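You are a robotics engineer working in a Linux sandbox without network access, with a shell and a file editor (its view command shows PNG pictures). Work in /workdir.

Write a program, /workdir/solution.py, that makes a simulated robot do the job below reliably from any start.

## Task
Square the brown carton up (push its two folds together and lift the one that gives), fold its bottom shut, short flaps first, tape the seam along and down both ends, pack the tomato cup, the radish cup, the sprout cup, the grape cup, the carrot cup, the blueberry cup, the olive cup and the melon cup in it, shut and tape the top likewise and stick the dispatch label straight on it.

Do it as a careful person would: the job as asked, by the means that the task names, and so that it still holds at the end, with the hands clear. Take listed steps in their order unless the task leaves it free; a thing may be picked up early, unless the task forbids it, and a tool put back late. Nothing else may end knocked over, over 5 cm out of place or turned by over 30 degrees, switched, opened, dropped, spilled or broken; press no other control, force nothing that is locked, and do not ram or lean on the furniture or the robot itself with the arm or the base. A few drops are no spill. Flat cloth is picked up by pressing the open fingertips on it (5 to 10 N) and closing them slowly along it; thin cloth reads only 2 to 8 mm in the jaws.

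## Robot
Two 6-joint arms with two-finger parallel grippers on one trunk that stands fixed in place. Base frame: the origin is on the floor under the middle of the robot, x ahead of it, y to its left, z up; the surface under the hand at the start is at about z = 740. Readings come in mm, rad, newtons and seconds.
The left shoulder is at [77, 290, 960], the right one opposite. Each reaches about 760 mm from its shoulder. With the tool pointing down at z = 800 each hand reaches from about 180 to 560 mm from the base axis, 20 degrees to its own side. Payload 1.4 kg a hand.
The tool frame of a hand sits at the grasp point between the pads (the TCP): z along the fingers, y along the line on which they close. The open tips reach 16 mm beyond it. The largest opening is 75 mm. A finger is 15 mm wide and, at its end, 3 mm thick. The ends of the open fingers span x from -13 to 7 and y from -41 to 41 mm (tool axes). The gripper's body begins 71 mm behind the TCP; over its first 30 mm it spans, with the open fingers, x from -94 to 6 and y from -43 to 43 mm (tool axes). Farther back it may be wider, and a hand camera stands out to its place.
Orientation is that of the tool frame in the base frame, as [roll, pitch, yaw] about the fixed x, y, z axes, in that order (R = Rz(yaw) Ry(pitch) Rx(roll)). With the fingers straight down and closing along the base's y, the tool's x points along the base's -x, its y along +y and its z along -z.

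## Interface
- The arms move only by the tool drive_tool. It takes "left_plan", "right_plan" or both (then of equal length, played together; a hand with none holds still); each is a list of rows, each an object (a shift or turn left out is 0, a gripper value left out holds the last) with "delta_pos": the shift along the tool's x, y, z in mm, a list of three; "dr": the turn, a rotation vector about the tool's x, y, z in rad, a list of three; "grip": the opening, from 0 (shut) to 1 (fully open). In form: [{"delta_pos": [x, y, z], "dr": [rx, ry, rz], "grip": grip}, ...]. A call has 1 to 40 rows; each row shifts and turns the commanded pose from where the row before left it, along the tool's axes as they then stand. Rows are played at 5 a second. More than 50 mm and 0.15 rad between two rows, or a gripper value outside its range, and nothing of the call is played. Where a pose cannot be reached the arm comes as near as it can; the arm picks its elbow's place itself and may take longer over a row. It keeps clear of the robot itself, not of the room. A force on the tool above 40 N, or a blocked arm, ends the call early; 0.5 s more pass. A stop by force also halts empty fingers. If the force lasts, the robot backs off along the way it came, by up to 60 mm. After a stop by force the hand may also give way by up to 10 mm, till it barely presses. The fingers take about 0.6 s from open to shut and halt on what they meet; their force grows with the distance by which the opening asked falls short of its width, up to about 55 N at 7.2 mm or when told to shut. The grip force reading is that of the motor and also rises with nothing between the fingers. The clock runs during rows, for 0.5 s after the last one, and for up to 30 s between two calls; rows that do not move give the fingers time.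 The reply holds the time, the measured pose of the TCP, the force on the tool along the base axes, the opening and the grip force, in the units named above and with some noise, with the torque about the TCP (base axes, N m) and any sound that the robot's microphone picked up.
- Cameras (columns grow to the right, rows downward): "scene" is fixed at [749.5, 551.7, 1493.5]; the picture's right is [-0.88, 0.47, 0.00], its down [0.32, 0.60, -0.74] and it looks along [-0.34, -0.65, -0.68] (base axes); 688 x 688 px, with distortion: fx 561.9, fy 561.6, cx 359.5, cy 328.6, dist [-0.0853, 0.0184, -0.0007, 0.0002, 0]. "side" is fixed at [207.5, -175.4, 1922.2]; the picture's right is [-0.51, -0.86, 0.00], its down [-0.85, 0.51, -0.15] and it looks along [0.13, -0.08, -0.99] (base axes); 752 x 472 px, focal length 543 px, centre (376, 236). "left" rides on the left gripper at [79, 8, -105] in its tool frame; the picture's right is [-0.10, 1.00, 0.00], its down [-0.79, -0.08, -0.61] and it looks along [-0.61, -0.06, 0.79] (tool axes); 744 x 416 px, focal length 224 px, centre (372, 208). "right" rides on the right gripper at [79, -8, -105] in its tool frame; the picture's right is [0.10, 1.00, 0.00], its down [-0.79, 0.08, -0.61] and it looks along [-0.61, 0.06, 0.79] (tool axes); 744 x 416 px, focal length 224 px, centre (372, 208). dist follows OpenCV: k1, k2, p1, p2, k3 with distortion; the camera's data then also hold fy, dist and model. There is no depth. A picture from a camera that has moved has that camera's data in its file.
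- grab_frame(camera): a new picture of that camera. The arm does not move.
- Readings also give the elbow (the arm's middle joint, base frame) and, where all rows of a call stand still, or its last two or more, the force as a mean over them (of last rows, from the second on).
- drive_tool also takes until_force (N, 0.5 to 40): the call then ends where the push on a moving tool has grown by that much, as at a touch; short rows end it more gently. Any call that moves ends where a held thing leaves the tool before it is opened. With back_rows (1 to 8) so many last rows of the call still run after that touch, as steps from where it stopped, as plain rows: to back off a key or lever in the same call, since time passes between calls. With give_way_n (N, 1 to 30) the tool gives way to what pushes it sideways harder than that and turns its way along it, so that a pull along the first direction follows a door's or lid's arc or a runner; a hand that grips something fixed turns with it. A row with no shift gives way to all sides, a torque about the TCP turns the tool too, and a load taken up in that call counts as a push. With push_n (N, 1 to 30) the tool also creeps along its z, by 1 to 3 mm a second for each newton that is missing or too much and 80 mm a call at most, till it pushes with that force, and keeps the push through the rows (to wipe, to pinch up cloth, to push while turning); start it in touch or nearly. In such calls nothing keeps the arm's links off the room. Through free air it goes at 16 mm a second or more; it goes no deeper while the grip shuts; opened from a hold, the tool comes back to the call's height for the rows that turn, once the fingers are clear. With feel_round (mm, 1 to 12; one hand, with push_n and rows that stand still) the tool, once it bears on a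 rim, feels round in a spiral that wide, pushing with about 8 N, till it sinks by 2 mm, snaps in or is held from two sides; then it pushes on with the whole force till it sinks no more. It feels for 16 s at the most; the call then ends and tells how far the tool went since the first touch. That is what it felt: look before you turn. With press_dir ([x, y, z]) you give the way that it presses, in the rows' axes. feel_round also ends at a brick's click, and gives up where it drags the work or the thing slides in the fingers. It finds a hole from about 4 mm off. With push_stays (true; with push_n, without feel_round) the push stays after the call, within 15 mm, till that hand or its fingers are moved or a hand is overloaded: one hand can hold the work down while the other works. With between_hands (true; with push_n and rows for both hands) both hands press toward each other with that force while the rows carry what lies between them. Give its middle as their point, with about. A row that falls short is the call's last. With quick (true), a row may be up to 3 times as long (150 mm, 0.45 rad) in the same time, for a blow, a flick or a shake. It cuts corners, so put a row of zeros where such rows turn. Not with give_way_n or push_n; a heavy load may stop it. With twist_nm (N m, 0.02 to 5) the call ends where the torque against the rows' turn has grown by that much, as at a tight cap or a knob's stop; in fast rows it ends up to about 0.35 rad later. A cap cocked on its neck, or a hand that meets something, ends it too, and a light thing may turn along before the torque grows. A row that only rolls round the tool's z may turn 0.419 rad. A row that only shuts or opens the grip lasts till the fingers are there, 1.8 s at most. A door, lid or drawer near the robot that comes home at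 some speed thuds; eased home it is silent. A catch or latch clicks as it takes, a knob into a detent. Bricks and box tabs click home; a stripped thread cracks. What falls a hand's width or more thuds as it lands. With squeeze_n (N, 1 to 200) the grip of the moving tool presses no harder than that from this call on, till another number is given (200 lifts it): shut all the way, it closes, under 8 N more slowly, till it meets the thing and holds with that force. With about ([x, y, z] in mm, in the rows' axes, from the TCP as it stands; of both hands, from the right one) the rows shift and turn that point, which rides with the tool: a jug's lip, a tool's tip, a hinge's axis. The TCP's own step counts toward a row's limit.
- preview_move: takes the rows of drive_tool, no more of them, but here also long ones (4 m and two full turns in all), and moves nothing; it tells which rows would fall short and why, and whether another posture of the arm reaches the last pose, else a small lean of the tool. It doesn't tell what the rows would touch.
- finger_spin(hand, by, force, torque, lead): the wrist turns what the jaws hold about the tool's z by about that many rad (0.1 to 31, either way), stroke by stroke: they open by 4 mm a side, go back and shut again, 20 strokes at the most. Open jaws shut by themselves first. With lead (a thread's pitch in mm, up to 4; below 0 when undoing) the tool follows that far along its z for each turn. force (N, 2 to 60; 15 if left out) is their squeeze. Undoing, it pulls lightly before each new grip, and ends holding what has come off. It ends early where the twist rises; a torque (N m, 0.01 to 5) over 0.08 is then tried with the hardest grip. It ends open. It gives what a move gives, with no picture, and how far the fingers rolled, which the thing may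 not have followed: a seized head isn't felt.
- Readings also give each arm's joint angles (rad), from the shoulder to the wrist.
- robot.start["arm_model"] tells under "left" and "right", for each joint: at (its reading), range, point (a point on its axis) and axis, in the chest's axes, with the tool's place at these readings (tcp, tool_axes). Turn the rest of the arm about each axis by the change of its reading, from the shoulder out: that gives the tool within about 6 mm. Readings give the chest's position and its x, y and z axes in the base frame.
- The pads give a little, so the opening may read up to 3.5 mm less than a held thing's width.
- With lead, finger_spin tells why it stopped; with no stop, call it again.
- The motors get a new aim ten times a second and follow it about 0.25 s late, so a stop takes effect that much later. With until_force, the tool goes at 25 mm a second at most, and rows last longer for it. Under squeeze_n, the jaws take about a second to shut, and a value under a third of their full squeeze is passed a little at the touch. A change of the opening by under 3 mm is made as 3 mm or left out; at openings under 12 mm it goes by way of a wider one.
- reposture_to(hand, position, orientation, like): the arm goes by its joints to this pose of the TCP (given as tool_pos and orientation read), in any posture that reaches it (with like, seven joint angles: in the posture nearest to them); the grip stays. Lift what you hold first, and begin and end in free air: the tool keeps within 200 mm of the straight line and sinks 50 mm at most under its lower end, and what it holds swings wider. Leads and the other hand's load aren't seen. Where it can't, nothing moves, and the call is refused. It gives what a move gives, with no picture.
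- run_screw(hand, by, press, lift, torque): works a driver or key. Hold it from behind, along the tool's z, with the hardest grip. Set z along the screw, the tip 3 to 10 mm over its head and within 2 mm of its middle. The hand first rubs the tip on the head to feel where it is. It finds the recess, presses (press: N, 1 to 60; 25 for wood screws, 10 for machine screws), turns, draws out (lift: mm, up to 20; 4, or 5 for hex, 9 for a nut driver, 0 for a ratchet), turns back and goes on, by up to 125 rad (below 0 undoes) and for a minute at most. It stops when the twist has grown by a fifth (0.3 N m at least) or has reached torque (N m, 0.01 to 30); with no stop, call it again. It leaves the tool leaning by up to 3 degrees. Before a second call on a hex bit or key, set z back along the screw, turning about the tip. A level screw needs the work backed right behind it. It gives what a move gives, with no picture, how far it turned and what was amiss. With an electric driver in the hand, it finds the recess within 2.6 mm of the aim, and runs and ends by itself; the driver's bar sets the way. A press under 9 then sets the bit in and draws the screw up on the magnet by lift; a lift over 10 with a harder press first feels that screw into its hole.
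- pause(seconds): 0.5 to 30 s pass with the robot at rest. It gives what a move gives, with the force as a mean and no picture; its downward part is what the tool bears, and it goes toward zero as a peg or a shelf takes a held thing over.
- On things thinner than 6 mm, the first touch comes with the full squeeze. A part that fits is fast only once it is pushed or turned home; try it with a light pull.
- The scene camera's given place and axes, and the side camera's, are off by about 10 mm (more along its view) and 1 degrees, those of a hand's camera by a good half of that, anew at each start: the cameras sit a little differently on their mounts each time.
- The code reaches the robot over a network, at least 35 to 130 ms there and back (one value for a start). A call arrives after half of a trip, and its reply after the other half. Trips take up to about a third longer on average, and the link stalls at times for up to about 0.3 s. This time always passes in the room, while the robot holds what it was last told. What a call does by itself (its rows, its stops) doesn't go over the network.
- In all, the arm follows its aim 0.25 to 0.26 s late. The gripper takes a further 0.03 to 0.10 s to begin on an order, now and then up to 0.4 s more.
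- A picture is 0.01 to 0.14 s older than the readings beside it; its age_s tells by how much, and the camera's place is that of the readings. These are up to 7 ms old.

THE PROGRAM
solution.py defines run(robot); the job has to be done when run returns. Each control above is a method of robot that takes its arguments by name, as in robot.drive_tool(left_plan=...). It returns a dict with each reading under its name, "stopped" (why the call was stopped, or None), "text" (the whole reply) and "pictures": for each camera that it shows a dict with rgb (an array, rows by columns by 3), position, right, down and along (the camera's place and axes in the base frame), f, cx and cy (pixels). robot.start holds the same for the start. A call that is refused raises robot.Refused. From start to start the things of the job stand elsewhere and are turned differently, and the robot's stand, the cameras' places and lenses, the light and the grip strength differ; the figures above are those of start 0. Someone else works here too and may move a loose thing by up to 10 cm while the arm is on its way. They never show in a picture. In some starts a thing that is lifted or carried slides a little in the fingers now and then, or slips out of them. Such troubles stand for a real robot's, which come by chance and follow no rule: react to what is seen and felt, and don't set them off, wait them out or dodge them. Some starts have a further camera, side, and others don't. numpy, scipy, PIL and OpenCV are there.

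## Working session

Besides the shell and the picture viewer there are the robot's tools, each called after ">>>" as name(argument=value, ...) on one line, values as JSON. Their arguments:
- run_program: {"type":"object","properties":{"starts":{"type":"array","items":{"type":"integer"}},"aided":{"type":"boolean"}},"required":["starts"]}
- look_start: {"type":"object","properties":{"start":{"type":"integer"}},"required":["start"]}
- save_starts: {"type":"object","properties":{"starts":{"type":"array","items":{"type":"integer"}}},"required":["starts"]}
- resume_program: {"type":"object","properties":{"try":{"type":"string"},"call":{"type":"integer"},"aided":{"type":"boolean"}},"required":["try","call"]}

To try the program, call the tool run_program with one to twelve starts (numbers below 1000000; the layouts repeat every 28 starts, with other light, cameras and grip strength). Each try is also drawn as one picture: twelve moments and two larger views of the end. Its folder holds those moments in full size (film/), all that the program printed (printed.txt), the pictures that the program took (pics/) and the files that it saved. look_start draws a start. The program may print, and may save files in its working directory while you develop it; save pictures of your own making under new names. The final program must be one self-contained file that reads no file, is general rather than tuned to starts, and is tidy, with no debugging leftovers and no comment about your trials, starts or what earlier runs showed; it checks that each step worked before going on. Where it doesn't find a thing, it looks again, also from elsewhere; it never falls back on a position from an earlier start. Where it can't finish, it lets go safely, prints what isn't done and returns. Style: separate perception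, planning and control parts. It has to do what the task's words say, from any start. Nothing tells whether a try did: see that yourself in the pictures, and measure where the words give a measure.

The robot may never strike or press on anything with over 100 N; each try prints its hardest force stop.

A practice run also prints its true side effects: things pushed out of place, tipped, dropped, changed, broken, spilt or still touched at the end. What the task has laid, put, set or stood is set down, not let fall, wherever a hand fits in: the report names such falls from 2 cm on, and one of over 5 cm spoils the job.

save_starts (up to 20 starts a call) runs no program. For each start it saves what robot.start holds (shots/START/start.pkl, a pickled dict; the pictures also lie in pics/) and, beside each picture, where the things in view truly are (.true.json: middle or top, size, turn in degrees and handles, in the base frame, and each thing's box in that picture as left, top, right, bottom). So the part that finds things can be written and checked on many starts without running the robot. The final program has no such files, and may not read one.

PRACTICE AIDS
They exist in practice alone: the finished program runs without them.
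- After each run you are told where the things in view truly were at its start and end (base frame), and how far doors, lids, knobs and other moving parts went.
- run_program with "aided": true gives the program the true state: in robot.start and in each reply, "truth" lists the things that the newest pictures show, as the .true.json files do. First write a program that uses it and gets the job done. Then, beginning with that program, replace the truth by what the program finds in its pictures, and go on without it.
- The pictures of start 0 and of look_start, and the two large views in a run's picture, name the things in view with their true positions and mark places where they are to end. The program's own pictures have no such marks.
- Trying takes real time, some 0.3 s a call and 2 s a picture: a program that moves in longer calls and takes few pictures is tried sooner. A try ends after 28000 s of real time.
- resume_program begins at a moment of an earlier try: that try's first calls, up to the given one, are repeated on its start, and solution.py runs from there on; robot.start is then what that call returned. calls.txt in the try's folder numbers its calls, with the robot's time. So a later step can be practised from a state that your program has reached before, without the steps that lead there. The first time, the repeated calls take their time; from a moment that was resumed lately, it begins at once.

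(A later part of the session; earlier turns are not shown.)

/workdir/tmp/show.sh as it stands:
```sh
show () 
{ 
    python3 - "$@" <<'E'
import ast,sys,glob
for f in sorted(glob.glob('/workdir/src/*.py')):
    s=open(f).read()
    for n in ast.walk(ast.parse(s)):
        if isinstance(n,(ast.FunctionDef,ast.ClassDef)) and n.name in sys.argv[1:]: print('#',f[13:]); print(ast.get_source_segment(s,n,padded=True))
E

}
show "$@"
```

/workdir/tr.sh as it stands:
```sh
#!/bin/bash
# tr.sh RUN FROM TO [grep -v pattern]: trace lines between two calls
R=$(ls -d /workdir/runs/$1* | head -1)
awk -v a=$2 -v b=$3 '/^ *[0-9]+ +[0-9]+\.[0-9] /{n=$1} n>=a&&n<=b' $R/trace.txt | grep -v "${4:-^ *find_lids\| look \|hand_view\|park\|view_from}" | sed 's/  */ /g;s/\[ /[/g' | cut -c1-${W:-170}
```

```bash
cd /workdir; wc -c src/*.py | tail -25; cat src/74_carton_work.py
```

```text
  4735 src/10_geometry.py
  6722 src/20_kinematics.py
  5363 src/30_body.py
  8750 src/35_things.py
 11800 src/40_views.py
  5243 src/42_calibration.py
  7689 src/44_outlines.py
  7708 src/46_finding.py
  7960 src/50_paths.py
  9727 src/52_grips.py
 17337 src/54_carton_moves.py
   839 src/56_tape_moves.py
  1741 src/58_label_moves.py
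 12894 src/60_arms.py
 10990 src/70_eyes.py
  9987 src/72_handling.py
 13151 src/74_carton_work.py
  2827 src/76_taping.py
  2378 src/78_labelling.py
  9971 src/80_job.py
   445 src/90_run.py
158257 total


# ================================================= control: shaping the carton

class Folding:
    """Squares the carton up, turns it, and folds its flaps."""

    def __init__(self, arms, eyes):
        self.arms, self.eyes, self.world = arms, eyes, arms.world

    def squeeze(self, plan, stations, step):
        """Takes both tips through the stations, pushing toward each other."""
        for *tips, force, downward in stations:
            pushes = plan.along * force - Z * downward, -plan.along * force
            self.arms.both([[self.arms.kin[hand].loaded(T, push, apply(T, TIP)) for hand, T, push in zip(HANDS, tips, pushes)]], step=step)

    def come_beside_folds(self, plan):
        arms, before = self.arms, self.world.carton
        for hand, T in zip(HANDS, plan.beside_folds(90)):
            arms.travel(hand, T, grip=0)
        if self.eyes.fit([*map(arms.look, HANDS), *self.eyes.fixed_views()]) and gap(before.T, self.world.carton.T)[0] > 10:
            raise Trouble("the carton has been moved")
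        arms.both([plan.beside_folds(22)])
        for hand, T in zip(HANDS, plan.beside_folds(22)):
            arms.settle(hand, T)
        arms.both([[shifted(arms.aim[hand], -Z * 22) for hand in HANDS]], step=10)

    def fetch(self, stages):
        self.come_beside_folds(stages[0])
        for stage in stages:
            self.squeeze(stage, [stage.pinch()], 6)
        self.arms.both([stages[-1].beside_folds(height) for height in (3, 25, 90)], step=12)
        self.world.carton = stages[-1].carton(2)

    def pop(self, plan):
        arms = self.arms

        def span():
            return gap(*map(arms.read, HANDS))[0]

        self.come_beside_folds(plan)
        self.squeeze(plan, [plan.pinch()], 5)
        flat_span = span()
        for force in (28, 31, 33):
            self.squeeze(plan, plan.pop(force), 5)
            self.squeeze(plan, [plan.rise(30, 12)], 12)
            if span() < flat_span - 9.5:
                break
        else:
            self.squeeze(plan, [plan.pinch()], 8)
            raise Trouble("the carton's fold does not give")
        self.squeeze(plan, [plan.rise(*key) for key in ((45, 10), (60, 9), (75, 8), (90, 7), (105, 6))], 12)
        self.squeeze(plan, [plan.rise(skew, 0) for skew in (80, 55, 30)], 14)
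        off = shifted(arms.aim["right"], plan.along * 40)
        arms.move("right", off, shifted(off, plan.along * 10 + Z * 50))
        self.world.carton = plan.carton(42, plan.slide)

    def bend_past_square(self, plan):
        """With the left tip as a stop, raises the right wall; then presses the tube over from above."""
        arms, kin, along = self.arms, self.arms.kin["right"], plan.along
        start = self.world.carton.skew

        def lean_on(touch, ahead, downward):
            T, place = touch
            arms.move("right", kin.loaded(T, -along * ahead - Z * downward, place), step=10)

        arms.travel("left", plan.tip(-25, 60, 40), grip=0)
        arms.move("left", plan.tip(-12, 14, 40), step=15)
        arms.settle("left", plan.tip(-12, 14, 40))
        arms.move("left", shifted(arms.aim["left"], along * 10 - Z * 2))
        arms.travel("right", shifted(plan.finger_on_wall(start, 170, 50)[0], along * 40 + Z * 30), grip=FULL_OPENING)
        arms.move("right", plan.finger_on_wall(start, 145, 50)[0], step=15)
        for skew, radius in ((55, 130), (70, 135), (85, 140), (101, 140)):
            lean_on(plan.finger_on_wall(max(skew, start), radius, 48), 3, 0)
        lean_on(plan.cradle(101), 2, 7)
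        arms.move("left", plan.tip(-30, 20, 40), plan.tip(-60, 90, 40), plan.tip(-190, 200, 20))
        for skew, force in ((113, 7), (126, 5), (135, 3)):
            lean_on(plan.cradle(skew), 1.5, force)
        arms.pause(8)
        last = plan.cradle(85)[0]
        arms.move("right", *[plan.cradle(skew)[0] for skew in (125, 110, 95)],
                  *[shifted(last, (Z + along) * off) for off in (30, 70)], step=15)
        self.world.carton = plan.carton(86)

    def stand_up(self, goal):
        """Takes the lying carton by its uppermost flap and stands it at the goal."""
        arms, carton = self.arms, self.world.carton
        plans = {hand: plan_stand_up(arms.kin[hand], hand, carton, self.room_round_carton(), goal) for hand in HANDS}
        hand = min(HANDS, key=lambda hand: plans[hand][0])
        poses = plans[hand][1]
        arms.park(OTHER[hand])
        arms.travel(hand, backed(poses[0], 60), grip=55)
        arms.move(hand, poses[0], step=12)
        arms.grip(hand, 0, 2, squeeze_n=200)
        if not 1.2 < arms.opening(hand) < 6:
            raise Trouble("the carton's flap is not in the fingers")
        arms.load[hand] = FLAP_LOAD
        arms.move(hand, *poses[1:], step=15, swing=0.08)
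        arms.let_go(hand, 50)
        self.world.carton = carton.but(goal).set_down()
        arms.move(hand, backed(poses[-1], 55), step=15)

    def room_round_carton(self):
        return Room(self.world.groups()).without(*self.world.carton.groups())

    def come_to(self, touches):
        for hand, touch in zip(HANDS, touches):
            self.arms.travel(hand, touch.off(25), grip=0)
        self.arms.both([[touch.off(8) for touch in touches]], step=12)

    def come_off(self, touches):
        self.arms.both([[touch.off(distance) for touch in touches] for distance in (3, 25)], step=10)

    def lay_down(self, goal):
        """Takes the standing carton between both hands' shut tips, and lays it on its far wall."""
        arms, carton = self.arms, self.world.carton
        stations = plan_lay_down(arms.kin, carton, self.room_round_carton(), goal)
        pressed = [[touch.pressing(arms.kin[hand], 6) for hand, touch in zip(HANDS, touches)] for touches in stations]
        self.come_to(stations[0])
        arms.both(pressed[:1], step=4)
        arms.both(pressed[1:], step=6)
        self.come_off(stations[-1])
        self.world.carton = carton.but(goal).set_down().turned_over()

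    def steer(self, goal):
        """Pushes the standing carton over the table, toward the goal."""
        carton = self.world.carton
        goal, spots = next_shove(carton, goal)
        stations = plan_steering(self.arms.kin, carton, self.room_round_carton(), goal, spots)
        self.come_to(stations[0])
        self.press_through(stations, 1.2, 3)
        self.come_off(stations[-1])
        self.world.carton = carton.but(goal).set_down()

    def slide(self, goal):
        """Draws the open carton over the table by its short flaps."""
        arms, carton = self.arms, self.world.carton
        moved = carton.but(goal).set_down()
        first, last = ([short_flap_grip(c, hand) for hand in HANDS] for c in (carton, moved))
        for hand, T in zip(HANDS, first):
            arms.travel(hand, shifted(T, Z * 65), grip=45)
        arms.both([first], step=15)
        arms.both([first] * 2, grips=dict.fromkeys(HANDS, 0), squeeze_n=200)
        if not all(1.2 < arms.opening(hand) < 6 for hand in HANDS):
            raise Trouble("the carton's flaps are not in the fingers")
        arms.both([last], step=10)
        arms.both([last] * 2, grips=dict.fromkeys(HANDS, 40))
        self.world.carton = moved
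        arms.both([[shifted(T, Z * 65) for T in last]])

    def press_through(self, stations, force, within):
        """Leads both hands through their touches, each pushing as hard as it takes to keep up."""
        arms, forces = self.arms, dict.fromkeys(HANDS, force)
        for k, touches in enumerate(stations):
            for _ in range(4):
                arms.both([[touch.pressing(arms.kin[hand], forces[hand] * (1 if k else 0.5)) for hand, touch in zip(HANDS, touches)]],
                          step=8, swing=0.08, grips={hand: touch.opening for hand, touch in zip(HANDS, touches)})
                lags = [0.0]
                for hand, touch in zip(HANDS, touches if k else []):
                    point = apply(inv(touch.T), touch.place)
                    lags.append((touch.place - apply(arms.read(hand), point)) @ touch.push)
                    give = (apply(touch.pressing(arms.kin[hand], 1), point) - touch.place) @ touch.push
                    forces[hand] = float(np.clip(forces[hand] + 0.7 * lags[-1] / (give + 0.4), 0.4 * force, 10))
                if max(lags) < within:
                    break
            if max(lags) > 24:
                raise Trouble("the carton does not give way")

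    def hook_short_flaps(self, last):
        arms, carton = self.arms, self.world.carton
        for hand in HANDS:
            arms.travel(hand, hook(carton, hand, 0, 30, 70).T, grip=56)
        self.press_through([[hook(carton, hand, angle) for hand in HANDS] for angle in (*range(0, last, 15), last)], 5, 5)

    def crease_short_flaps(self, angle):
        """Bends both short flaps in, and holds them till they have taken the bend."""
        arms, carton, rest = self.arms, self.world.carton, 0.6 * angle
        self.hook_short_flaps(angle)
        arms.pause(12)
        arms.both([[hook(carton, hand, a).T for hand in HANDS] for a in np.linspace(angle, rest, 5)[1:]], step=15)
        arms.both([[shifted(hook(carton, hand, rest).T, Z * up - carton.T[:3, 0] * SIDE[hand] * out) for hand in HANDS]
                   for up, out in ((30, 10), (90, 70))])
        self.world.carton = carton.but(left=rest, right=rest, skew=90)

    def lock_short_flaps(self):
        """Short flaps that have sprung up would jam the long ones. So the hands hold them down, and bend the far
        flap over them."""
        arms, carton = self.arms, self.world.carton

        def lean_on(short, far, downward, inward, slack=0.0):
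            touches = [straddle(carton, hand, short, far, slack) for hand in HANDS]
            aims = [arms.kin[hand].loaded(tip.pressing(arms.kin[hand], downward), edge.push * inward, edge.place)
                    for hand, (tip, edge) in zip(HANDS, touches)]
            arms.both([aims], step=6, swing=0.05, grips=dict.fromkeys(HANDS, touches[0][0].opening))

        bent = float(np.clip(carton.upper["far"], 0, 40))
        start = [straddle(carton, hand, 52, bent, 30)[0].T for hand in HANDS]
        for hand, T in zip(HANDS, start):
            arms.travel(hand, backed(T, 75), grip=FULL_OPENING)
        arms.both([start], step=12)
        for short, force in ((75, 3), (98, 9)):
            lean_on(short, bent, force, 0, 30)
        for far in (2, 10, 18, 26, 34, 42, 48):
            lean_on(98, max(far, bent), 9, min(3.2, 1 + far / 15))
        self.world.carton = carton.but(left=90, right=90, far=46)

    def crease_far_flap(self):
        """The right hand takes the far flap over from both, and creases it."""
        arms, carton, kin = self.arms, self.world.carton, self.arms.kin["right"]

        def leave(hand, far):
            touch = straddle(carton, hand, 88, far, 14)[0]
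            arms.move(hand, touch.T, step=8, grip=touch.opening)
            arms.move(hand, backed(touch.T, 100), step=14)

        leave("right", 46)
        first = far_hook(carton, 46)
        arms.travel("right", shifted(first.T, Z * 45), grip=first.opening)
        arms.move("right", first.off(10), step=12)
        arms.settle("right", first.off(10))
        for angle, force in ((46, 5), (52, 9), (54, 9)):
            arms.move("right", far_hook(carton, angle).pressing(kin, force), step=6)
        leave("left", 46)
        for angle, force in ((60, 9), (75, 9), (88, 10)):
            arms.move("right", far_hook(carton, angle).pressing(kin, force), step=8)
        arms.pause(6)
        arms.move("right", *[far_hook(carton, angle).T for angle in (80, 65, 50)], shifted(far_hook(carton, 50).T, Z * 60), step=12)
        self.world.carton = carton.but(far=50)

    def hold_long_flaps(self):
        arms, carton = self.arms, self.world.carton
        angle, slope, force = LONG_FLAP_KEYS["far"][-1]
        arms.move("left", shifted(flat_press(carton, "far", angle, slope).pressing(arms.kin["left"], force), -Z * 10), step=5, swing=0.05)
        self.world.carton = carton.but(near=90, far=90)

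    def hold_again(self):
        angle, slope, _ = LONG_FLAP_KEYS["far"][-1]
        self.arms.travel("left", flat_press(self.world.carton, "far", angle, slope, 40).T, grip=34)
        self.hold_long_flaps()

    def press_long_flap(self, side):
        arms, carton, keys = self.arms, self.world.carton, LONG_FLAP_KEYS[side]
        arms.travel("left", flat_press(carton, side, 0, keys[0][1], 30).T, grip=34)
        for angle, slope, force in keys:
            touch = flat_press(carton, side, angle, slope, 8 if angle < 40 else 0)
            arms.move("left", touch.pressing(arms.kin["left"], force), step=8, swing=0.08)

    def shut_long_flaps(self):
        """Creases the near flap, folds the far one, and stays with the left hand on both."""
        arms, carton = self.arms, self.world.carton
        self.press_long_flap("near")
        arms.pause(6)
        arms.move("left", *[flat_press(carton, "near", *key).T for key in ((78, -4), (60, 0), (50, 3, 15), (50, 3, 70))], step=12)
        self.world.carton = carton.but(near=50)
        self.press_long_flap("far")
        self.hold_long_flaps()
```

```bash
cd /workdir; cat src/76_taping.py src/56_tape_moves.py src/80_job.py src/90_run.py
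```

```text
# ======================================================= control: taping

class Taping:
    """Lays a strip up the right wall and along the seam, while the left hand holds the carton."""

    def __init__(self, arms, eyes):
        self.arms, self.eyes, self.world = arms, eyes, arms.world
        self.grip, self.bias = TAPING_GRIP, np.zeros(3)

    def aim(self, face, s, slope, force=0.0, off=0.0):
        touch = tape_touch(self.world.carton, self.grip, face, s, slope, off)
        return shifted(touch.pressing(self.arms.kin["right"], force), self.bias)

    def miss(self, face, s, slope, force=0.0, off=0.0):
        """What the roller lacks of a station."""
        roller = apply(self.arms.read("right") @ inv(self.grip), ROLLER)
        return tape_touch(self.world.carton, self.grip, face, s, slope, off).place - roller

    def roll(self, *stations, step=5.0):
        """Takes the roller through the stations, and steers it back to the seam."""
        self.arms.move("right", *[self.aim(*station) for station in stations], step=step, swing=0.06)
        across = self.world.carton.T[:3, 1]
        self.bias += across * np.clip(0.6 * self.miss(*stations[-1]) @ across, -6, 6)

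    def start_strip(self):
        self.bias = np.zeros(3)
        depth, slope = (70, 115) if self.world.carton.T[2, 3] > TABLE + 100 else (65, 107)
        self.arms.travel("right", self.aim("right", depth - 8, slope, 0, 30), pace=0.6)
        self.roll(("right", depth, slope, 0, 12), ("right", depth, slope, 0, 4), step=8)
        self.roll(("right", depth, slope, 6), step=8)
        self.roll(("right", 35, 111, 6))
        self.roll(("right", 3, 115, 6))
        self.roll(("right", -2, 115), step=6)
        self.roll(("right edge", 30, 115, 0, 6), ("top", 135, 115, 0, 8))
        self.roll(("top", 115, 115, 0, 6), ("top", 115, 115, 1))
        self.roll(("top", 113, 115, 8))
        self.roll(("top", 90, 105, 8))
        self.roll(("top", 60, 85, 9))

    def lay_strip(self, whole):
        """Up the right wall and onto the top, or along the whole of it. The left hand gives way as the gun comes."""
        arms, stations = self.arms, ((0, 70), (-50, 62), (-85, 57), (-112, 55)) if whole else ((45, 80),)
        self.start_strip()
        lifted = shifted(arms.read("left"), Z * 15)
        arms.move("left", lifted, shifted(lifted, Z * 35 - self.world.carton.T[:3, 0] * 150), step=12)
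        arms.park("left")
        for station in stations:
            self.roll(("top", *station, 9), step=6)
        self.cut(*stations[-1])

    def cut(self, x, slope):
        """Lifts the gun till the tape parts."""
        for off in (8, 55, 95, 120):
            self.roll(("top", x, slope + (92 - slope) * min(1, off / 95), 0, off), step=10)
            if "snap" in self.arms.heard and off > 50:
                break


# ======================================================== planning: the tape's way

def tape_touch(carton, grip, face, s, slope, off=0.0):
    """The gun's roller on the carton: `s` mm down the right wall, `s` degrees round its edge, or at x = s on the top.
    The gun's handle leads, and rises from the level by `slope` degrees."""
    top, end = HALF_HEIGHT + BOARD / 2, HALF_LENGTH + BOARD
    spot, normal = {"right": (vec(end, 0, top - s), X), "right edge": (vec(end, 0, top), X * cosd(s) + Z * sind(s)),
                    "top": (vec(s, 0, top), Z)}[face]
    u, v = X * cosd(slope) - Z * sind(slope), X * sind(slope) + Z * cosd(slope)
    G = carton.T @ tool_at(spot + normal * (ROLLER_RADIUS + off), np.column_stack([u, v, cross(u, v)]), ROLLER)
    return Touch(G @ grip, apply(G, ROLLER), -carton.T[:3, :3] @ normal, None)


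# ================================================================= the job

class Job:
    """The steps, each with its check."""

    def __init__(self, robot):
        self.world = World()
        self.arms = Arms(robot, self.world)
        self.eyes = Eyes(self.arms)
        self.handling, self.folding = Handling(self.arms, self.eyes), Folding(self.arms, self.eyes)
        self.taping, self.labelling = Taping(self.arms, self.eyes), Labelling(self.arms, self.eyes)
        self.site = self.gun_home = self.gun_rest = None

    def steps(self):
        return [("find the things", self.survey), ("lay the tape gun ready", self.ready_gun),
                ("square the carton up", self.square_up), ("stand it up", self.stand_up),
                ("shut and tape its bottom", self.seal_bottom), ("turn it over", self.turn_over),
                ("pack the cups", self.pack), ("shut and tape its top", self.seal_top),
                ("put the tape gun back", self.gun_back), ("stick the label on", self.label)]

    def free_hands(self):
        """Sets down what the hands hold, and takes them off the work."""
        arms = self.arms
        for hand in 2 * HANDS:
            if arms.load[hand].name in (None, "carton", "label"):
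                with contextlib.suppress(Trouble):
                    arms.withdraw(hand)
        for hand in 3 * HANDS:
            with contextlib.suppress(Trouble):
                self.handling.put_aside(hand, self.gun_rest)
        if any(load.name for load in arms.load.values()):
            raise Trouble("there is no place to set down what the hands hold")

    def insist(self, action, done, failure, tries=3.0):
        """Does an action till a check finds it done. A slip counts as less than a failed try."""
        while tries > 0:
            tries -= 1
            try:
                action()
            except Trouble as trouble:
                print("Trouble:", trouble)
                tries += 0.7 * isinstance(trouble, Slip)
                self.free_hands()
            if done():
                return
        raise Trouble(failure)

    def survey(self):
        self.eyes.survey()
        self.site = plan_site(self.world)
        if max(norm(flat(self.site[:3, 3] - self.arms.kin[hand].base)) for hand in HANDS) > 580:
            raise Trouble("no part of the table is in reach of both hands")

    def make_room(self):
        world = self.world
        shapes, hands = work_space(self.arms.kin, world.carton, self.site)
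        balls = np.vstack([hands, filling(shapes), gun_space(self.gun_rest)])
        self.insist(lambda: self.handling.clear(balls), lambda: not world.fallen and not cups_among(world, balls),
                    "the cups cannot be moved out of the way")

    def gun_lies_at(self, G):
        far, angle = gap(self.world.gun, G)
        return far < 25 and angle < 0.25

    def move_gun(self, G):
        def there():
            self.eyes.gun()
            return self.gun_lies_at(G)

        self.insist(lambda: self.handling.leave_gun(G, self.handling.take_gun(CARRY_GRIP, TAPING_GRIP, goal=G)), there,
                    "the tape gun does not get to its place")

    def ready_gun(self):
        self.gun_home = self.eyes.gun()
        self.gun_rest = plan_gun_rest(self.arms.kin["right"], self.world, work_space(self.arms.kin, self.world.carton, self.site)[0])
        self.make_room()
        self.move_gun(self.gun_rest)

    def square_up(self):
        eyes, world = self.eyes, self.world

        def skew():
            plan = Squaring(world.carton, self.site)
            return eyes.carton(*HANDS, or_else=[plan.carton(other) for other in (2, 45, 88)]).skew

        def handy():
            far, angle = gap(eyes.carton(*HANDS).T, handy_place(world.carton, self.site).T)
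            return far < 18 and angle < 0.08

        def pop():
            self.make_room()
            if not handy():
                self.insist(lambda: self.folding.fetch(plan_fetch(self.arms.kin, world.carton, self.site)), handy,
                            "the flat carton does not slide")
            self.folding.pop(Squaring(world.carton, self.site))

        self.insist(pop, lambda: skew() > 20, "the carton does not open")
        self.insist(lambda: self.folding.bend_past_square(Squaring(world.carton, self.site)), lambda: skew() > 78,
                    "the carton does not stay square")

    def carry_carton(self, carry, goal, turned=False):
        """Has the carton carried to a pose, on another of its sides."""
        before = self.world.carton

        def there():
            carton = self.eyes.carton(*HANDS, or_else=[before, after])
            return carton.T[:3, 2] @ after.T[:3, 2] > 0.9 and gap(carton.T, after.T)[0] < 45

        after = before.but(goal).set_down()
        after = after.turned_over() if turned else after
        self.insist(lambda: carry(goal), there, "the carton does not turn as it should")

    def stand_up(self):
        self.carry_carton(self.folding.stand_up, self.site @ pose(turn(Z, -5)))

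    def turn_over(self):
        self.carry_carton(self.folding.lay_down, self.site @ pose(turn(X, -90), Y * 40), turned=True)
        self.carry_carton(self.folding.stand_up, packing_site(self.site))

    def bent(self, hands, least, **failed):
        """Whether the upper flaps are bent by the least angles asked. They are as believed, or else near `failed`."""
        flaps = self.eyes.carton(*hands, or_else=[self.world.carton.but(**failed)]).upper
        return all(flaps[side] > angle for side, angle in least.items())

    def tape(self, whole):
        def lay():
            if not self.gun_lies_at(self.gun_rest):
                self.move_gun(self.gun_rest)
            self.arms.park("right")
            if min(self.world.carton.upper.values()) > 80:
                self.folding.hold_again()
            else:
                self.folding.shut_long_flaps()
            if not self.bent(["right"], dict(near=80, far=80), far=55):
                raise Trouble("the long flaps are not shut")
            self.handling.take_gun(TAPING_GRIP)
            self.taping.lay_strip(whole)
            self.handling.leave_gun(self.gun_rest, TAPING_GRIP)

        self.insist(lay, lambda: self.bent(HANDS, dict(near=80, far=80), near=55, far=55) and self.eyes.taped(),
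                    "the tape is not along the seam and down the end")

    def shove(self, move, goal, far, angle):
        """Has the standing carton moved over the table, unless it is near enough to the goal."""
        def there():
            on_the_way = [before.but(blend(before.T, goal, s)).set_down() for s in (0, 0.25, 0.5, 0.75)]
            return lies_near(self.eyes.carton(*HANDS, or_else=on_the_way).T, goal, far, angle)

        before = self.world.carton
        if not lies_near(before.T, goal, far, angle):
            self.insist(lambda: move(goal), there, "the carton does not move over the table", tries=4)

    def seal(self, site):
        """Folds the long flaps over the short ones, and tapes the seam from both ends: only the right end can be
        taped with the carton held, so the carton is turned round in between."""
        self.tape(True)
        self.world.carton = self.world.carton.turned_round()
        self.shove(self.folding.steer, site @ pose(turn(Z, 64)), 30, 15)
        self.shove(self.folding.steer, site, 18, 5)
        self.tape(False)

    def seal_bottom(self):
        self.insist(lambda: self.folding.crease_short_flaps(148),
                    lambda: self.bent(HANDS, dict(left=82, right=82), left=45, right=45), "the short flaps do not stay down")
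        self.shove(self.folding.steer, self.site, 22, 7)
        self.seal(self.site)

    def pack(self):
        world = self.world

        def in_place(name, spot):
            self.arms.park("right")
            return norm(flat(self.eyes.packed_cup(name) - on_floor(world.carton, spot))) < 18

        for hand in HANDS:
            self.arms.park(hand)
        self.eyes.inside(0)
        for name, slot in zip(LID_COLOURS, SLOTS):
            self.insist(lambda: self.handling.pack(name, slot), lambda: name in world.packed, "the %s cup is not packed" % name)
            if not in_place(name, slot[-1]) and len(slot) > 1:
                self.insist(lambda: self.handling.nudge(name, slot[-1]), lambda: in_place(name, slot[-1]),
                            "the %s cup leaves no room for the others" % name)

    def seal_top(self):
        goal = shifted(self.site, X * 20) @ pose(turn(Z, 2))

        def lock():
            self.folding.lock_short_flaps()
            self.folding.crease_far_flap()

        for name in self.world.packed:
            self.world.taken(name)
        self.shove(self.folding.slide, goal, 20, 6)
        self.insist(lambda: self.folding.crease_short_flaps(100),
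                    lambda: self.bent(HANDS, dict(left=50, right=50), left=20, right=20), "the short flaps do not bend")
        self.insist(lock, lambda: self.bent(HANDS, dict(left=78, right=78, far=35), left=65, right=65, far=15),
                    "the short flaps do not stay under the far one")
        self.seal(goal)

    def label(self):
        arms, world = self.arms, self.world

        def stick():
            spot = label_spot(world.carton)
            arms.park("left")
            L = self.eyes.label()
            slant, first, last = plan_label(arms.kin["right"], arms.room("right"), L, spot)
            self.labelling.take(L, slant, first)
            self.labelling.lay(spot, slant, last)
            arms.park("right")
            self.labelling.rub_down(spot)

        def straight():
            self.eyes.carton("left")
            L = self.eyes.stuck_label()
            return L is not None and gap(L, label_spot(world.carton))[1] < math.radians(8)

        self.insist(stick, straight, "the label is not straight on the carton")
        arms.park("left")

    def gun_back(self):
        self.move_gun(self.gun_home)


def run(robot):
    job = Job(robot)
    steps = job.steps()
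    try:
        while steps:
            steps[0][1]()
            steps.pop(0)
    except Exception as trouble:
        print("Stopped: %s. Not done: %s." % (trouble, ", ".join(name for name, _ in steps)))
            job.free_hands()
    for hand in HANDS:
            job.arms.park(hand)
```

```bash
cd /workdir; cat src/60_arms.py src/72_handling.py
```

```text
# ================================================================= control

def between(start, poses, step, swing):
    """Evenly spaced poses from the start through the given ones."""
    out = []
    for goal in poses:
        far, angle = gap(start, goal)
        count = max(1, math.ceil(far / step - 1e-6), math.ceil(angle / swing - 1e-6))
        out += [blend(start, goal, (k + 1) / count) for k in range(count)]
        start = goal
    return out


class Arms:
    """Both arms and the cameras. All poses that go in and out are true ones, in the base frame."""

    def __init__(self, robot, world):
        self.robot, self.world, self.state = robot, world, robot.start
        self.nominal = {hand: Kinematics(robot.start, hand) for hand in HANDS}
        self.calibration = Calibration(self.nominal)
        self.command = {hand: self.reading(hand) for hand in HANDS}
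        self.aim, self.heard, self.adrift = {}, "", set()
        self.load = dict.fromkeys(HANDS, NO_LOAD)
        self.recalibrated()

    @property
    def kin(self):
        return self.calibration.kin

    def recalibrated(self):
        self.aim = {hand: self.true_pose(hand, self.command[hand]) for hand in HANDS}

    def reading(self, hand):
        R = Rotation.from_euler("xyz", self.state[hand + "_orientation"]).as_matrix()
        return pose(R, self.state[hand + "_tool_pos"])

    def motor_angles(self, hand, reading):
        q, rough = self.nominal[hand].inverse(reading), np.array(self.state[hand + "_joint angles"])[Kinematics.USED]
        return rough if q is None or norm(q - rough) > 2.5 else q

    def load_on(self, hand, q):
        """The torques that the held thing's weight puts on the joints."""
        kin, load = self.nominal[hand], self.load[hand]
        return kin.torques(q, -Z * load.weight, apply(kin.forward(q), load.centre)) if load.weight else np.zeros(6)

    def sag(self, hand, q):
        return self.kin[hand].flex * (self.nominal[hand].weight_on(q) + self.load_on(hand, q))

    def bent_joints(self, hand, reading):
        q = self.motor_angles(hand, reading)
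        return q + self.sag(hand, q)

    def true_pose(self, hand, reading):
        return self.kin[hand].forward(self.bent_joints(hand, reading))

    def to_command(self, hand, T):
        q = self.kin[hand].inverse(T)
        if q is None:
            return self.command[hand] @ inv(self.aim[hand]) @ T
        return self.nominal[hand].forward(q - self.sag(hand, q) - self.load_on(hand, q) / Kinematics.STIFFNESS)

    def joints(self, hand):
        return self.bent_joints(hand, self.reading(hand))

    def read(self, hand):
        return self.true_pose(hand, self.reading(hand))

    def force(self, hand):
        return np.array(self.state[hand + "_ft_force"], float)

    def opening(self, hand):
        return float(self.state[hand + "_opening"])

    def tool_balls(self, hand, opening=None):
        return np.vstack([hand_balls(hand, self.opening(hand) if opening is None else opening), self.load[hand].balls])

    def balls(self, hand):
        return arm_balls(self.kin[hand], self.joints(hand), self.tool_balls(hand))

    def room(self, hand):
        """All that this hand has to keep clear of, with the other arm where it is now."""
        return Room(self.world.groups(), self.balls(OTHER[hand]))

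    def look(self, camera):
        """A new picture, or None where the robot lacks that camera."""
        if camera not in self.robot.start["pictures"]:
            return None
        reply = self.robot.grab_frame(camera=camera)
        self.state = {**self.state, **reply}
        view = View(camera, reply["pictures"][camera])
        if camera in HANDS:
            view.joints = self.motor_angles(camera, self.reading(camera))
            view.torques = self.nominal[camera].weight_on(view.joints) + self.load_on(camera, view.joints)
            view.mount = inv(self.reading(camera)) @ view.given
        self.calibration.correct(view)
        balls = np.vstack([self.balls(hand) for hand in HANDS])
        view.robot = balls[np.linalg.norm(balls[:, :3] - view.eye, axis=1) > 50]
        return view

    def pause(self, seconds):
        self.state = {**self.state, **self.robot.pause(seconds=seconds)}

    def row_to(self, hand, T):
        command = self.to_command(hand, T)
        step = inv(self.command[hand]) @ command
        far, angle = gap(np.eye(4), step)
        step = blend(np.eye(4), step, min(1.0, 49 / max(far, 1), 0.148 / max(angle, 0.01)))
        self.aim[hand], self.command[hand] = T, self.command[hand] @ step
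        return {"delta_pos": step[:3, 3].tolist(), "dr": rotvec_of(step[:3, :3]).tolist()}

    def drive(self, paths, grips, options):
        """One call of the robot. Gives the number of rows played, and why it ended early or None."""
        plans, commands = {}, {}
        moving = [hand for hand, path in paths.items() if gap(self.aim[hand], path[-1])[0] > 0.1]
        for hand, path in paths.items():
            rows, commands[hand] = zip(*[(self.row_to(hand, T), self.command[hand]) for T in path])
            if grips.get(hand) is not None:
                rows[0]["grip"] = min(1.0, max(0.0, grips[hand] / FULL_OPENING))
            plans[hand + "_plan"] = list(rows)
        self.state = self.robot.drive_tool(**plans, **options)
        text, why, played = self.state["text"], self.state["stopped"], len(rows)
        self.heard += " ".join(line for line in text.split("\n") if line.startswith("heard"))
        if why:
            played = int(np.clip(int(re.search(r"\d+|$", why).group() or played), 1, played))
            for hand, path in paths.items():
                self.aim[hand], self.command[hand] = path[played - 1], commands[hand][played - 1]
            self.adrift.update(paths)
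        self.resync(*[hand for hand in HANDS if hand + " hand" in (why or "")
                      or hand in moving and hand + " hand out of reach" in text])
        return played, why or ("out of reach" if "out of reach" in text else None)

    def play(self, paths, grips=None, **options):
        """Plays poses, one a row, for one hand or both. Gives None, or why the move ended early. The robot also stops
        where a finger merely loses touch; then the move goes on."""
        self.heard, aims, alarms = "", dict(self.aim), 0
        while any(paths.values()):
            count = max(map(len, paths.values()))
            paths = {hand: path + path[-1:] * (count - len(path)) for hand, path in paths.items()}
            played, why = self.drive({hand: path[:40] for hand, path in paths.items()}, grips or {}, options)
            if why and "left the tool" not in why:
                return why
            if why:
                hand, alarms = "left" if "left hand" in why else "right", alarms + 1
                self.check_hold(hand, 1.0)
                paths = {h: path + path[-1:] * (2 if alarms < 6 else 0) for h, path in {hand: [aims[hand]] * count, **paths}.items()}
            paths = {hand: path[played:] for hand, path in paths.items()}
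        for hand in HANDS:
            self.check_hold(hand)
        return None

    def check_hold(self, hand, wait=0.0):
        load = self.load[hand]
        if load.width and wait:
            self.pause(wait)
        if self.opening(hand) < load.width - 0.01 and load.width:
            self.load[hand] = NO_LOAD
            self.world.dropped(load.name, self.read(hand) @ load.frame)
            raise Slip("the %s has slipped out of the %s hand" % (load.name, hand))

    def resync(self, *hands):
        """After a stop, the robot's command is where its tool stands."""
        for hand in hands:
            self.command[hand], self.aim[hand] = self.reading(hand), self.read(hand)
            self.adrift.add(hand)

    def anchor(self, hand):
        """In free air, tells the robot outright where the hand is meant to be, as rows only tell it by how much to move."""
        command = self.command[hand]
        try:
            self.state = self.robot.reposture_to(hand=hand, position=command[:3, 3].tolist(), like=self.state[hand + "_joint angles"],
                                                 orientation=Rotation.from_matrix(command[:3, :3]).as_euler("xyz").tolist())
            self.adrift.discard(hand)
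        except self.robot.Refused:
            pass

    def follow(self, paths, grips, **options):
        """Like play, for moves that have to go through. A hand may fall short, but not run into something."""
        why = self.play(paths, grips, **options)
        if why and why != "out of reach":
            raise Trouble(why.split(";")[0])

    def move(self, hand, *poses, step=25.0, swing=0.11, grip=None, **options):
        self.follow({hand: between(self.aim[hand], poses, step, swing)}, {hand: grip}, **options)

    def both(self, pairs, step=25.0, swing=0.11, grips=None, **options):
        """Moves both hands in step through pairs of poses (left, right)."""
        paths, last = {hand: [] for hand in HANDS}, [self.aim[hand] for hand in HANDS]
        for pair in pairs:
            count = max(len(between(a, [b], step, swing)) for a, b in zip(last, pair))
            for hand, a, b in zip(HANDS, last, pair):
                paths[hand] += [blend(a, b, (k + 1) / count) for k in range(count)]
            last = pair
        self.follow(paths, grips, **options)

    def grip(self, hand, opening, rows=1, **options):
        self.play({hand: [self.aim[hand]] * rows}, {hand: opening}, **options)

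    def let_go(self, hand, opening):
        self.load[hand] = NO_LOAD
        self.move(hand, self.aim[hand])
        self.grip(hand, opening, 2)

    def withdraw(self, hand):
        """Takes an empty hand off whatever it touches."""
        if self.opening(hand) < 8 or self.load[hand].name:
            self.let_go(hand, self.opening(hand) + 15)
        if self.room(hand).clearance(self.balls(hand)) < 25:
            here = self.read(hand)
            self.move(hand, here, backed(here, 30), shifted(backed(here, 50), Z * 35), step=12)

    def park(self, hand):
        """Takes an arm to its own side, out of the way of the other and of the cameras."""
        head = 75 * SIDE[hand]
        place = down(flat(self.kin[hand].base) + heading(head) * 270 + Z * 985, head, 12)
        if gap(self.aim[hand], place)[0] > 20:
            self.travel(hand, place)

    def settle(self, hand, goal, point=TIP, within=1.5, tries=3):
        """Makes up for the arm's friction and sag, till a point of the free hand is where the goal has it."""
        for _ in range(tries):
            miss = apply(goal, point) - apply(self.read(hand), point)
            if norm(miss) < within or norm(miss) > 25:
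                break
            self.move(hand, shifted(self.aim[hand], 0.85 * miss))

    def travel(self, hand, goal, grip=None, room=None, pace=1.0):
        """Goes to a pose by a clear way; the fingers go to the given opening (mm) meanwhile."""
        kin = self.kin[hand]
        target = kin.inverse(goal)
        if kin.margin(target) < 0:
            raise Trouble("a pose is out of the %s arm's reach" % hand)
        balls = self.tool_balls(hand, max(self.opening(hand), grip or 0))
        room = room or self.room(hand)
        if room.clearance(arm_balls(kin, target, balls)) < 0:
            raise Trouble("something is in the %s arm's way" % hand)
        for attempt in range(3):
            start = kin.inverse(self.aim[hand])
            start = self.joints(hand) if start is None else start
            way = PathPlanner(kin, room, balls, attempt).plan(start, target)
            if way is None:
                break
            rows, last, before = [], self.aim[hand], self.aim[hand]
            for a, b in zip(way, way[1:]):
                for s in np.linspace(0, 1, 2 + int(np.abs(b - a).max() / 0.012))[1:]:
                    T = kin.forward(a + (b - a) * s)
                    far, angle = gap(last, T)
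                    if far > 36 * pace or angle > 0.125:
                        rows.append(before)
                        last = before
                    before = T
            rows = [self.aim[hand]] + between(self.aim[hand], rows + [goal], 44, 0.14)
            why = self.play({hand: rows[1:]}, {hand: grip})
            misses = [far + 200 * angle for far, angle in (gap(self.read(hand), T) for T in rows)]
            if why is None and misses[-1] < 35:
                astray = hand in self.adrift or gap(self.read(hand), goal)[0] > 9
                return self.anchor(hand) if astray else None
            self.resync(hand)
            at = int(np.argmin(misses))
            self.play({hand: between(self.aim[hand], rows[max(0, at - 4):max(1, at)][::-1], 25, 0.11)})
            room = room.plus(**{"hitch %d" % attempt: [drum(pose(None, rows[min(at + 1, len(rows) - 1)][:3, 3]), 5, 5)]})
        raise Trouble("no clear way for the %s arm" % hand)


# =============================================== control: cups and the tape gun

class Handling:
    """Takes, carries and sets down the cups and the tape gun."""

    def __init__(self, arms, eyes):
        self.arms, self.eyes, self.world = arms, eyes, arms.world
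        self.gun_grip = self.lean = None

    def hand_for(self, name):
        hand = min(HANDS, key=lambda hand: norm(flat(self.world.cups[name] - self.arms.kin[hand].base)) - 70 * SIDE[hand])
        self.arms.park(OTHER[hand])
        return hand

    def find(self, hand, name):
        """Where a cup stands. One that has fallen over is stood up first."""
        for _ in range(5):
            foot = self.eyes.cup(hand, name)
            if foot is not None:
                return foot
            self.right_cup(hand, name, self.eyes.fallen_cup(hand, name))
        raise Trouble("the %s cup does not stand" % name)

    def hover(self, hand, grip):
        self.arms.travel(hand, over(grip, 70), grip=FULL_OPENING)
        self.arms.move(hand, over(grip, 38))
        self.arms.settle(hand, over(grip, 38))

    def lift_cup(self, hand, name, C, grip, lean):
        """From where the hand hovers. False if the fingers have not met the lid."""
        arms = self.arms
        arms.move(hand, shifted(arms.aim[hand], grip[:3, 3] - over(grip, 38)[:3, 3]), step=15)
        arms.grip(hand, 0, 2, squeeze_n=12)
        if not 44 < arms.opening(hand) < 58:
            arms.grip(hand, FULL_OPENING, 2)
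            arms.move(hand, over(grip, 70))
            return False
        self.world.taken(name)
        self.lean, arms.load[hand] = lean, cup_load(name, inv(C) @ grip)
        arms.move(hand, over(grip, 80), step=20)
        return True

    def take_cup(self, hand, name, head, lean):
        """False if the cup is no longer where it was seen, or has not come with the hand."""
        foot = self.world.cups[name]
        grip = cup_grip(foot, head, lean)
        self.hover(hand, grip)
        if not self.eyes.still_there(hand, name):
            self.arms.move(hand, over(grip, 70))
            if self.eyes.cup(hand, name) is None or norm(self.world.cups[name] - foot) > 5:
                return False
            self.hover(hand, grip)
        return self.lift_cup(hand, name, pose(None, foot), grip, lean)

    def leave_cup(self, hand, name, C, grip):
        arms = self.arms
        arms.travel(hand, over(grip, 80))
        arms.move(hand, over(grip, 15), shifted(grip, -Z), step=15)
        arms.let_go(hand, FULL_OPENING)
        self.world.left(name, C)
        arms.move(hand, over(grip, 70), step=20)

    def stand_cup(self, hand, name, foot, head):
        self.leave_cup(hand, name, pose(None, foot), cup_grip(foot, head, self.lean))

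    def right_cup(self, hand, name, C):
        """Stands a lying cup up or, where the hand cannot do that, lays it so that it can."""
        kin, room = self.arms.kin[hand], self.arms.room(hand).without(name)
        spots = free_spots(self.world, kin, room, handy_spot(kin), np.zeros((0, 4)))
        righting = best_move(kin, hand, room, righting_grips(kin, hand, room, C), spots)
        value, *plan = righting if righting[0] < 1.1 else plan_lying_move(kin, hand, room, C, spots)
        if value > 1.3:
            raise Trouble("there is no way to stand the %s cup up" % name)
        grip = side_grip(C, plan[0])
        self.hover(hand, grip)
        if not self.lift_cup(hand, name, C, grip, plan[0]):
            return
        if righting[0] < 1.1:
            self.stand_cup(hand, name, *plan[2:])
        else:
            self.leave_cup(hand, name, plan[1], side_grip(plan[1], plan[0]))

    def shift_cup(self, name, near, keep_out):
        """Stands a cup on a free spot of the table, close to `near` and clear of the given balls."""
        arms, world, hand = self.arms, self.world, self.hand_for(name)
        for _ in range(4):
            foot = self.find(hand, name)
            room = arms.room(hand).without(name)
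            value, *plan = plan_cup_move(arms.kin[hand], hand, room, foot, free_spots(world, arms.kin[hand], room, near, keep_out))
            if value > 1.3:
                break
            lean, head, spot, last = plan
            if self.take_cup(hand, name, head, lean):
                return self.stand_cup(hand, name, spot, last)
        raise Trouble("there is no way to move the %s cup" % name)

    def reach_into_carton(self, hand, poses, **options):
        """Finds out on the first of the poses how far the hand is off, and makes up for it on the others."""
        arms = self.arms
        arms.move(hand, poses[0], step=15)
        arms.settle(hand, poses[0], np.zeros(3), within=1.0)
        bias = arms.aim[hand][:3, 3] - poses[0][:3, 3]
        arms.move(hand, *[shifted(T, bias) for T in poses[1:]], **options)

    def lower_into_carton(self, hand, name, slot, way):
        arms, world = self.arms, self.world
        arms.travel(hand, way[0])
        self.reach_into_carton(hand, [*way[1:3], shifted(way[3], -Z * 2)], step=10)
        arms.let_go(hand, RELEASE)
        world.cups[name] = flat(apply(way[3], vec(-6, 0, 2))) + on_floor(world.carton, slot[0]) * Z
        world.packed.append(name)
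        arms.move(hand, shifted(arms.aim[hand], Z * 38), step=15)
        arms.move(hand, way[1], step=15, grip=0)
        if len(slot) > 1:
            if nudging_hand(slot[1]) != hand:
                arms.move(hand, way[0])
            self.nudge(name, slot[1])

    def nudge(self, name, spot):
        """Slides a cup that stands in the carton to a spot by the wall."""
        arms, world, hand = self.arms, self.world, nudging_hand(spot)
        goal = on_floor(world.carton, spot)
        poses = plan_nudge(arms.kin[hand], hand, Room(world.groups()).without(name), world.cups[name], goal)
        if gap(arms.aim[hand], poses[0])[0] > 110:
            arms.park(OTHER[hand])
            arms.travel(hand, shifted(poses[0], Z * 110), grip=0)
        self.reach_into_carton(hand, poses, step=7)
        world.cups[name] = goal
        arms.move(hand, shifted(arms.aim[hand], Z * 40))

    def pack(self, name, slot):
        """Stands a cup in a slot of the carton, if need be by way of a handier spot on the table."""
        arms, world, relays = self.arms, self.world, 0
        for _ in range(6):
            hand = self.hand_for(name)
            foot = self.find(hand, name)
            kin, room = arms.kin[hand], arms.room(hand).without(name)
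            value, lean, head, way = plan_cup_into(kin, hand, room, world.carton, foot, vec(*slot[0]))
            if relays < 2 and grip_options(kin, hand, room, foot, lean)[0] > 0.8:
                self.shift_cup(name, handy_spot(kin) - X * 40 * relays, np.zeros((0, 4)))
                relays += 1
            elif value < 1.5 and self.take_cup(hand, name, head, lean):
                return self.lower_into_carton(hand, name, slot, way)
        raise Trouble("there is no way to pack the %s cup" % name)

    def clear(self, balls):
        """Stands fallen cups up, and moves those that stand among the balls out of the way."""
        for name in list(self.world.fallen):
            self.find(self.hand_for(name), name)
        for name in cups_among(self.world, balls):
            self.shift_cup(name, self.world.cups[name], balls)

    def put_aside(self, hand, gun_rest):
        """Sets down the cup or the gun that a hand holds."""
        arms, load = self.arms, self.arms.load[hand]
        if load.name == "tape gun":
            arms.move(hand, shifted(arms.read(hand), Z * 40), step=10)
            self.leave_gun(gun_rest, self.gun_grip)
        elif load.name in LID_COLOURS:
            room = arms.room(hand)
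            spots = free_spots(self.world, arms.kin[hand], room, arms.read(hand)[:3, 3], np.zeros((0, 4)))
            _, head, k = min((*grip_options(arms.kin[hand], hand, room, spot, self.lean), k) for k, spot in enumerate(spots))
            self.stand_cup(hand, load.name, spots[k], head)

    def lift_gun(self, grip, sure):
        """False if the gun is no longer seen where it was, or the fingers have not met its handle."""
        arms, hand = self.arms, "right"
        T = self.world.gun @ grip
        arms.travel(hand, shifted(T, Z * 110), grip=52)
        arms.move(hand, shifted(T, Z * 45))
        arms.settle(hand, shifted(T, Z * 45))
        seen = find_gun([arms.look(hand)], self.world.gun)
        if sure if seen is None else gap(seen, self.world.gun)[0] < 14:
            arms.move(hand, shifted(arms.aim[hand], -Z * 45), step=15)
            arms.grip(hand, 0, 2, squeeze_n=200)
            if 17 < arms.opening(hand) < 25:
                self.world.taken("tape gun")
                self.gun_grip, arms.load[hand] = grip, gun_load(grip)
            else:
                arms.let_go(hand, 52)
        arms.move(hand, shifted(T, Z * 90), step=15)
        return arms.load[hand] is not NO_LOAD

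    def take_gun(self, *grips, goal=None):
        """Takes the gun by the handiest of the grips, with a view to where it is to go. Gives that grip."""
        for attempt in range(6):
            before = self.world.gun
            places = [G for G in (self.eyes.gun(), goal) if G is not None]
            room = self.arms.room("right").without("gun")
            grip = min(grips, key=lambda grip: max(0.5, *(gun_strain(self.arms.kin["right"], room, G @ grip) for G in places)))
            try:
                if self.lift_gun(grip, attempt > 0 and gap(before, places[0])[0] < 8):
                    return grip
            except Slip as slip:
                print("Trouble:", slip)
        raise Trouble("the tape gun does not stay in the fingers")

    def leave_gun(self, G, grip):
        arms, hand, T = self.arms, "right", G @ grip
        arms.travel(hand, shifted(T, Z * 90), pace=0.6)
        arms.move(hand, shifted(T, Z * 15), T, step=15)
        arms.let_go(hand, 52)
        self.world.left("tape gun", G)
        arms.move(hand, shifted(T, Z * 110))
```

```bash
cd /workdir; W=200 ./tr.sh 118_start304 822 845; cat tmp/mom.py tmp/t1.py; bash tmp/show.sh plan_steering next_shove wall_push
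```

```text
 fit_carton 0.97 at [430. -80. 792.] yaw 96 pitch 0 roll 0 skew 89 up [89, 88, 88, 90] low [92, 94, 88, 89]
 true at [430. -79. 790.] yaw 96 pitch -0 roll -0 skew 89 up [90, 90, 90, 90] low [92, 94, 88, 89]
826 1691.5 come_to:2698 L[290 22 821] e[-2 -1 -4] a1 F[1 -2 -3] o0.0 
 ?? come_to:2698 right [564. -169. 834.] j3 0.21 carton/b13 -4 arm 237: something is in the right arm's way
827 1692.4 let_go:2110 L[290 22 821] e[-2 -1 -4] a1 F[1 -2 -2] o0.0 
828 1693.7 let_go:2111 L[291 22 821] e[-2 -1 -4] a1 F[-1 1 1] o15.0 
829 1696.2 withdraw:2119 L[267 57 880] e[0 0 -5] a1 F[0 -2 -3] o15.0 
830 1698.7 withdraw:2119 L[244 89 940] e[-1 -2 -3] a1 F[0 -2 -3] o15.0 
 fit_carton 0.98 at [429. -80. 792.] yaw 96 pitch 0 roll 0 skew 89 up [89, 88, 88, 90] low [92, 94, 88, 89]
 true at [430. -79. 790.] yaw 96 pitch -0 roll -0 skew 89 up [90, 90, 90, 90] low [92, 94, 88, 89]
 Traceback (most recent call last):
 File "solution.py", line 3447, in steps
 try: getattr(job, name)()
 ~~~~~~~~~~~~~~~~~~^^
 File "solution.py", line 3146, in seal_top
 self.seal(goal)
 ~~~~~~~~~^^^^^^
 File "solution.py", line 3106, in seal
 self.shove(self.folding.steer, site @ pose(turn(Z, 64)), 30, 15)
 ~~~~~~~~~~^^^^^^^^^^^^^^^^^^^^^^^^^^^^^^^^^^^^^^^^^^^^^^^^^^^^^^
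 File "solution.py", line 3099, in shove
 self.insist(lambda: move(goal), there, "the carton does not move over the table", tries=4)
 ~~~~~~~~~~~^^^^^^^^^^^^^^^^^^^^^^^^^^^^^^^^^^^^^^^^^^^^^^^^^^^^^^^^^^^^^^^^^^^^^^^^^^^^^^^
 File "solution.py", line 2994, in insist
 raise Trouble(failure)
<run_path>.Trouble: the carton does not move over the table

import sys,pickle,re,glob; sys.path.insert(0,'/workdir/tmp')
from lib import *
np.set_printoptions(precision=2,suppress=True,linewidth=200)
src=open('/workdir/dev/harness.py').read()
exec(src[src.index('def records'):src.index('def begin')])
class _S:
    truth={}; start={}
def at(run,call):
    f=glob.glob('/workdir/runs/%s*/moments.pkl'%run)[0]
    for t,sig,blob in records(f):
        ck=pickle.loads(blob)
        if ck['calls']>=call: return revive(ck,_S()),ck
import sys,time; sys.path.insert(0,'/workdir/tmp')
from mom import *
src=open('/workdir/dev/truth.py').read(); exec(src[src.index('def why'):src.index('def gun_true')])
def test(run,call,goals):
    job,ck=at(run,call); w=job.world; c=w.carton; [w.taken(n) for n in w.packed]
    for name,start,goal in goals(job,c):
        c1=c.but(start).set_down(); w.carton=c1
        g,spots=next_shove(c1,goal); t=time.time()
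        st=plan_steering(job.arms.kin,c1,job.folding.room_round_carton(),g,spots)
        print(name,c1.T[:3,3].round(),round(bearing(c1.T[:3,0])),spots,len(st),'%.1fs'%(time.time()-t))
        for k,h in enumerate(HANDS):
            out=[]
            for n in (0,-1):
                w.carton=c1 if n==0 else c1.but(g).set_down(); tc=st[n][k]
                out.append('%s z.push %.2f %s'%(tc.place.round(),tc.T[:3,2]@tc.push,why(job.arms.kin[h],tc.off(25),Room(w.groups()),hand_balls(h,0))))
            print('   ',h[0],' | '.join(out))
        gaps=[arm_gap(*[arm_balls(job.arms.kin[h],job.arms.kin[h].inverse(tc.T),hand_balls(h,0)) for h,tc in zip(HANDS,s)]) for s in st]
        print('    arm gap',round(min(gaps)))
def P(x,y,a): return pose(turn(Z,a),[x,y,800])
def goals(job,c):
    s=P(430,-82,-86) if c.T[2,3]<830 else P(410,-82,-88); x=s[0,3]
    return [('1',P(x+13,-91,92),s@pose(turn(Z,64))),('1far',P(x+30,-75,95),s@pose(turn(Z,64))),('2',P(x-10,-80,-22),s),('trim',P(x+22,-82,-72),s),('back',P(x+35,-82,-91),s),('fwd',P(x-25,-82,-98),s),('side',P(x,-50,-88),s)]
test('115_start293',890,goals); test('115_start290',285,goals)
# 54_carton_moves.py
def wall_push(carton, side, end, head, lean, roll):
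    """The shut fingers on a wall, toward one of its ends; their side may meet its upper edge. Also gives how far
    their tip then is from where they touch, across the wall and along it."""
    W, half = carton.wall(side)
    spot = vec(end * (half - 24), BOARD / 2, HALF_HEIGHT - 22)
    T = tool_at(apply(W, spot), down(W[:3, 3], head, lean)[:3, :3] @ turn(Z, roll), TIP)
    points = apply(inv(W) @ T, np.vstack([FINGER_EDGES, FINGER_EDGES * [1, -1, 1]]))
    nearest = min(points[points[:, 2] < HALF_HEIGHT + 3], key=lambda point: point[1])
    off = flat(spot - nearest) * [0.5, 1, 0]
    return Touch(shifted(T, W[:3, :3] @ off), apply(W, nearest + off), -W[:3, 1], 0.0), norm(off)
# 54_carton_moves.py
def next_shove(carton, goal):
    """The pose to which the standing carton is pushed next on its way to the goal, and for each hand the wall and
    the end of it. Fingers slide on the walls, so each kind of shove leaves one way of moving out."""
    swing, aside = yaw_to(carton.T, goal), (goal[:3, 3] - carton.T[:3, 3]) @ carton.T[:3, 0]
    if abs(swing) > 25:
        walls = {hand: max(SIDES, key=lambda side: carton.but(goal).wall(side)[0][1, 1] * SIDE[hand]) for hand in HANDS}
        return goal, {hand: (walls[hand], -np.sign(swing)) for hand in HANDS}
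    if abs(aside) > 15:
        return shifted(carton.T, carton.T[:3, 0] * aside), {hand: (hand, 0) for hand in HANDS}
    ahead = {hand: apply(inv(carton.T) @ goal, -X * SIDE[hand] * HALF_LENGTH)[1] > 0 for hand in HANDS}
    return shifted(goal, -goal[:3, 0] * aside), {hand: ("near", SIDE[hand]) if ahead[hand] else ("far", -SIDE[hand]) for hand in HANDS}
# 54_carton_moves.py
def plan_steering(kins, carton, room, goal, spots):
    """The touches by which the hands, each at its spot on a wall, push the standing carton to the goal."""
    far, angle = gap(carton.T, carton.but(goal).set_down().T)
    path = [carton.but(blend(carton.T, goal, s)).set_down() for s in np.linspace(0, 1, 3 if far + 140 * angle < 70 else 7)]
    tested = [0, len(path) // 3, 2 * len(path) // 3, len(path) - 1]
    bodies = {k: Room(path[k].groups()) for k in tested}

    def pushes(hand, p, stages):
        return {k: wall_push(path[k], *spots[hand], *(p[:3] + (p[3:] - p[:3]) * k / (len(path) - 1))) for k in stages}

    def trouble(hand, p):
        balls, values = hand_balls(hand, 0), []
        for k, (touch, off) in pushes(hand, p, bodies).items():
            T = touch.off(25 if k in (0, len(path) - 1) else 0)
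            values += [strain(kins[hand], T, room, balls, want=35)[0], (off - 6) / 16,
                       1 - bodies[k].clearance(placed(touch.T, balls[len(FINGERS):])) / 25,
                       1.5 - bodies[k].clearance(placed(touch.off(25), balls)) / 10]
        return max(values) + 0.5 * np.mean(np.maximum(values, 0)) + norm(p[:3] - p[3:]) / 600

    def best(hand):
        seeds = [(-SIDE[hand] * head, lean, roll) * 2 for head in (0, 30, 60, 90, 120) for lean in (15, 40, 70) for roll in (-60, 0, 60)]
        p, _ = minimise(lambda p: trouble(hand, p), seeds, (15, 8, 20) * 2, rounds=20)
        return [touch for touch, _ in pushes(hand, p, range(len(path))).values()]

    return list(zip(*map(best, HANDS)))
```

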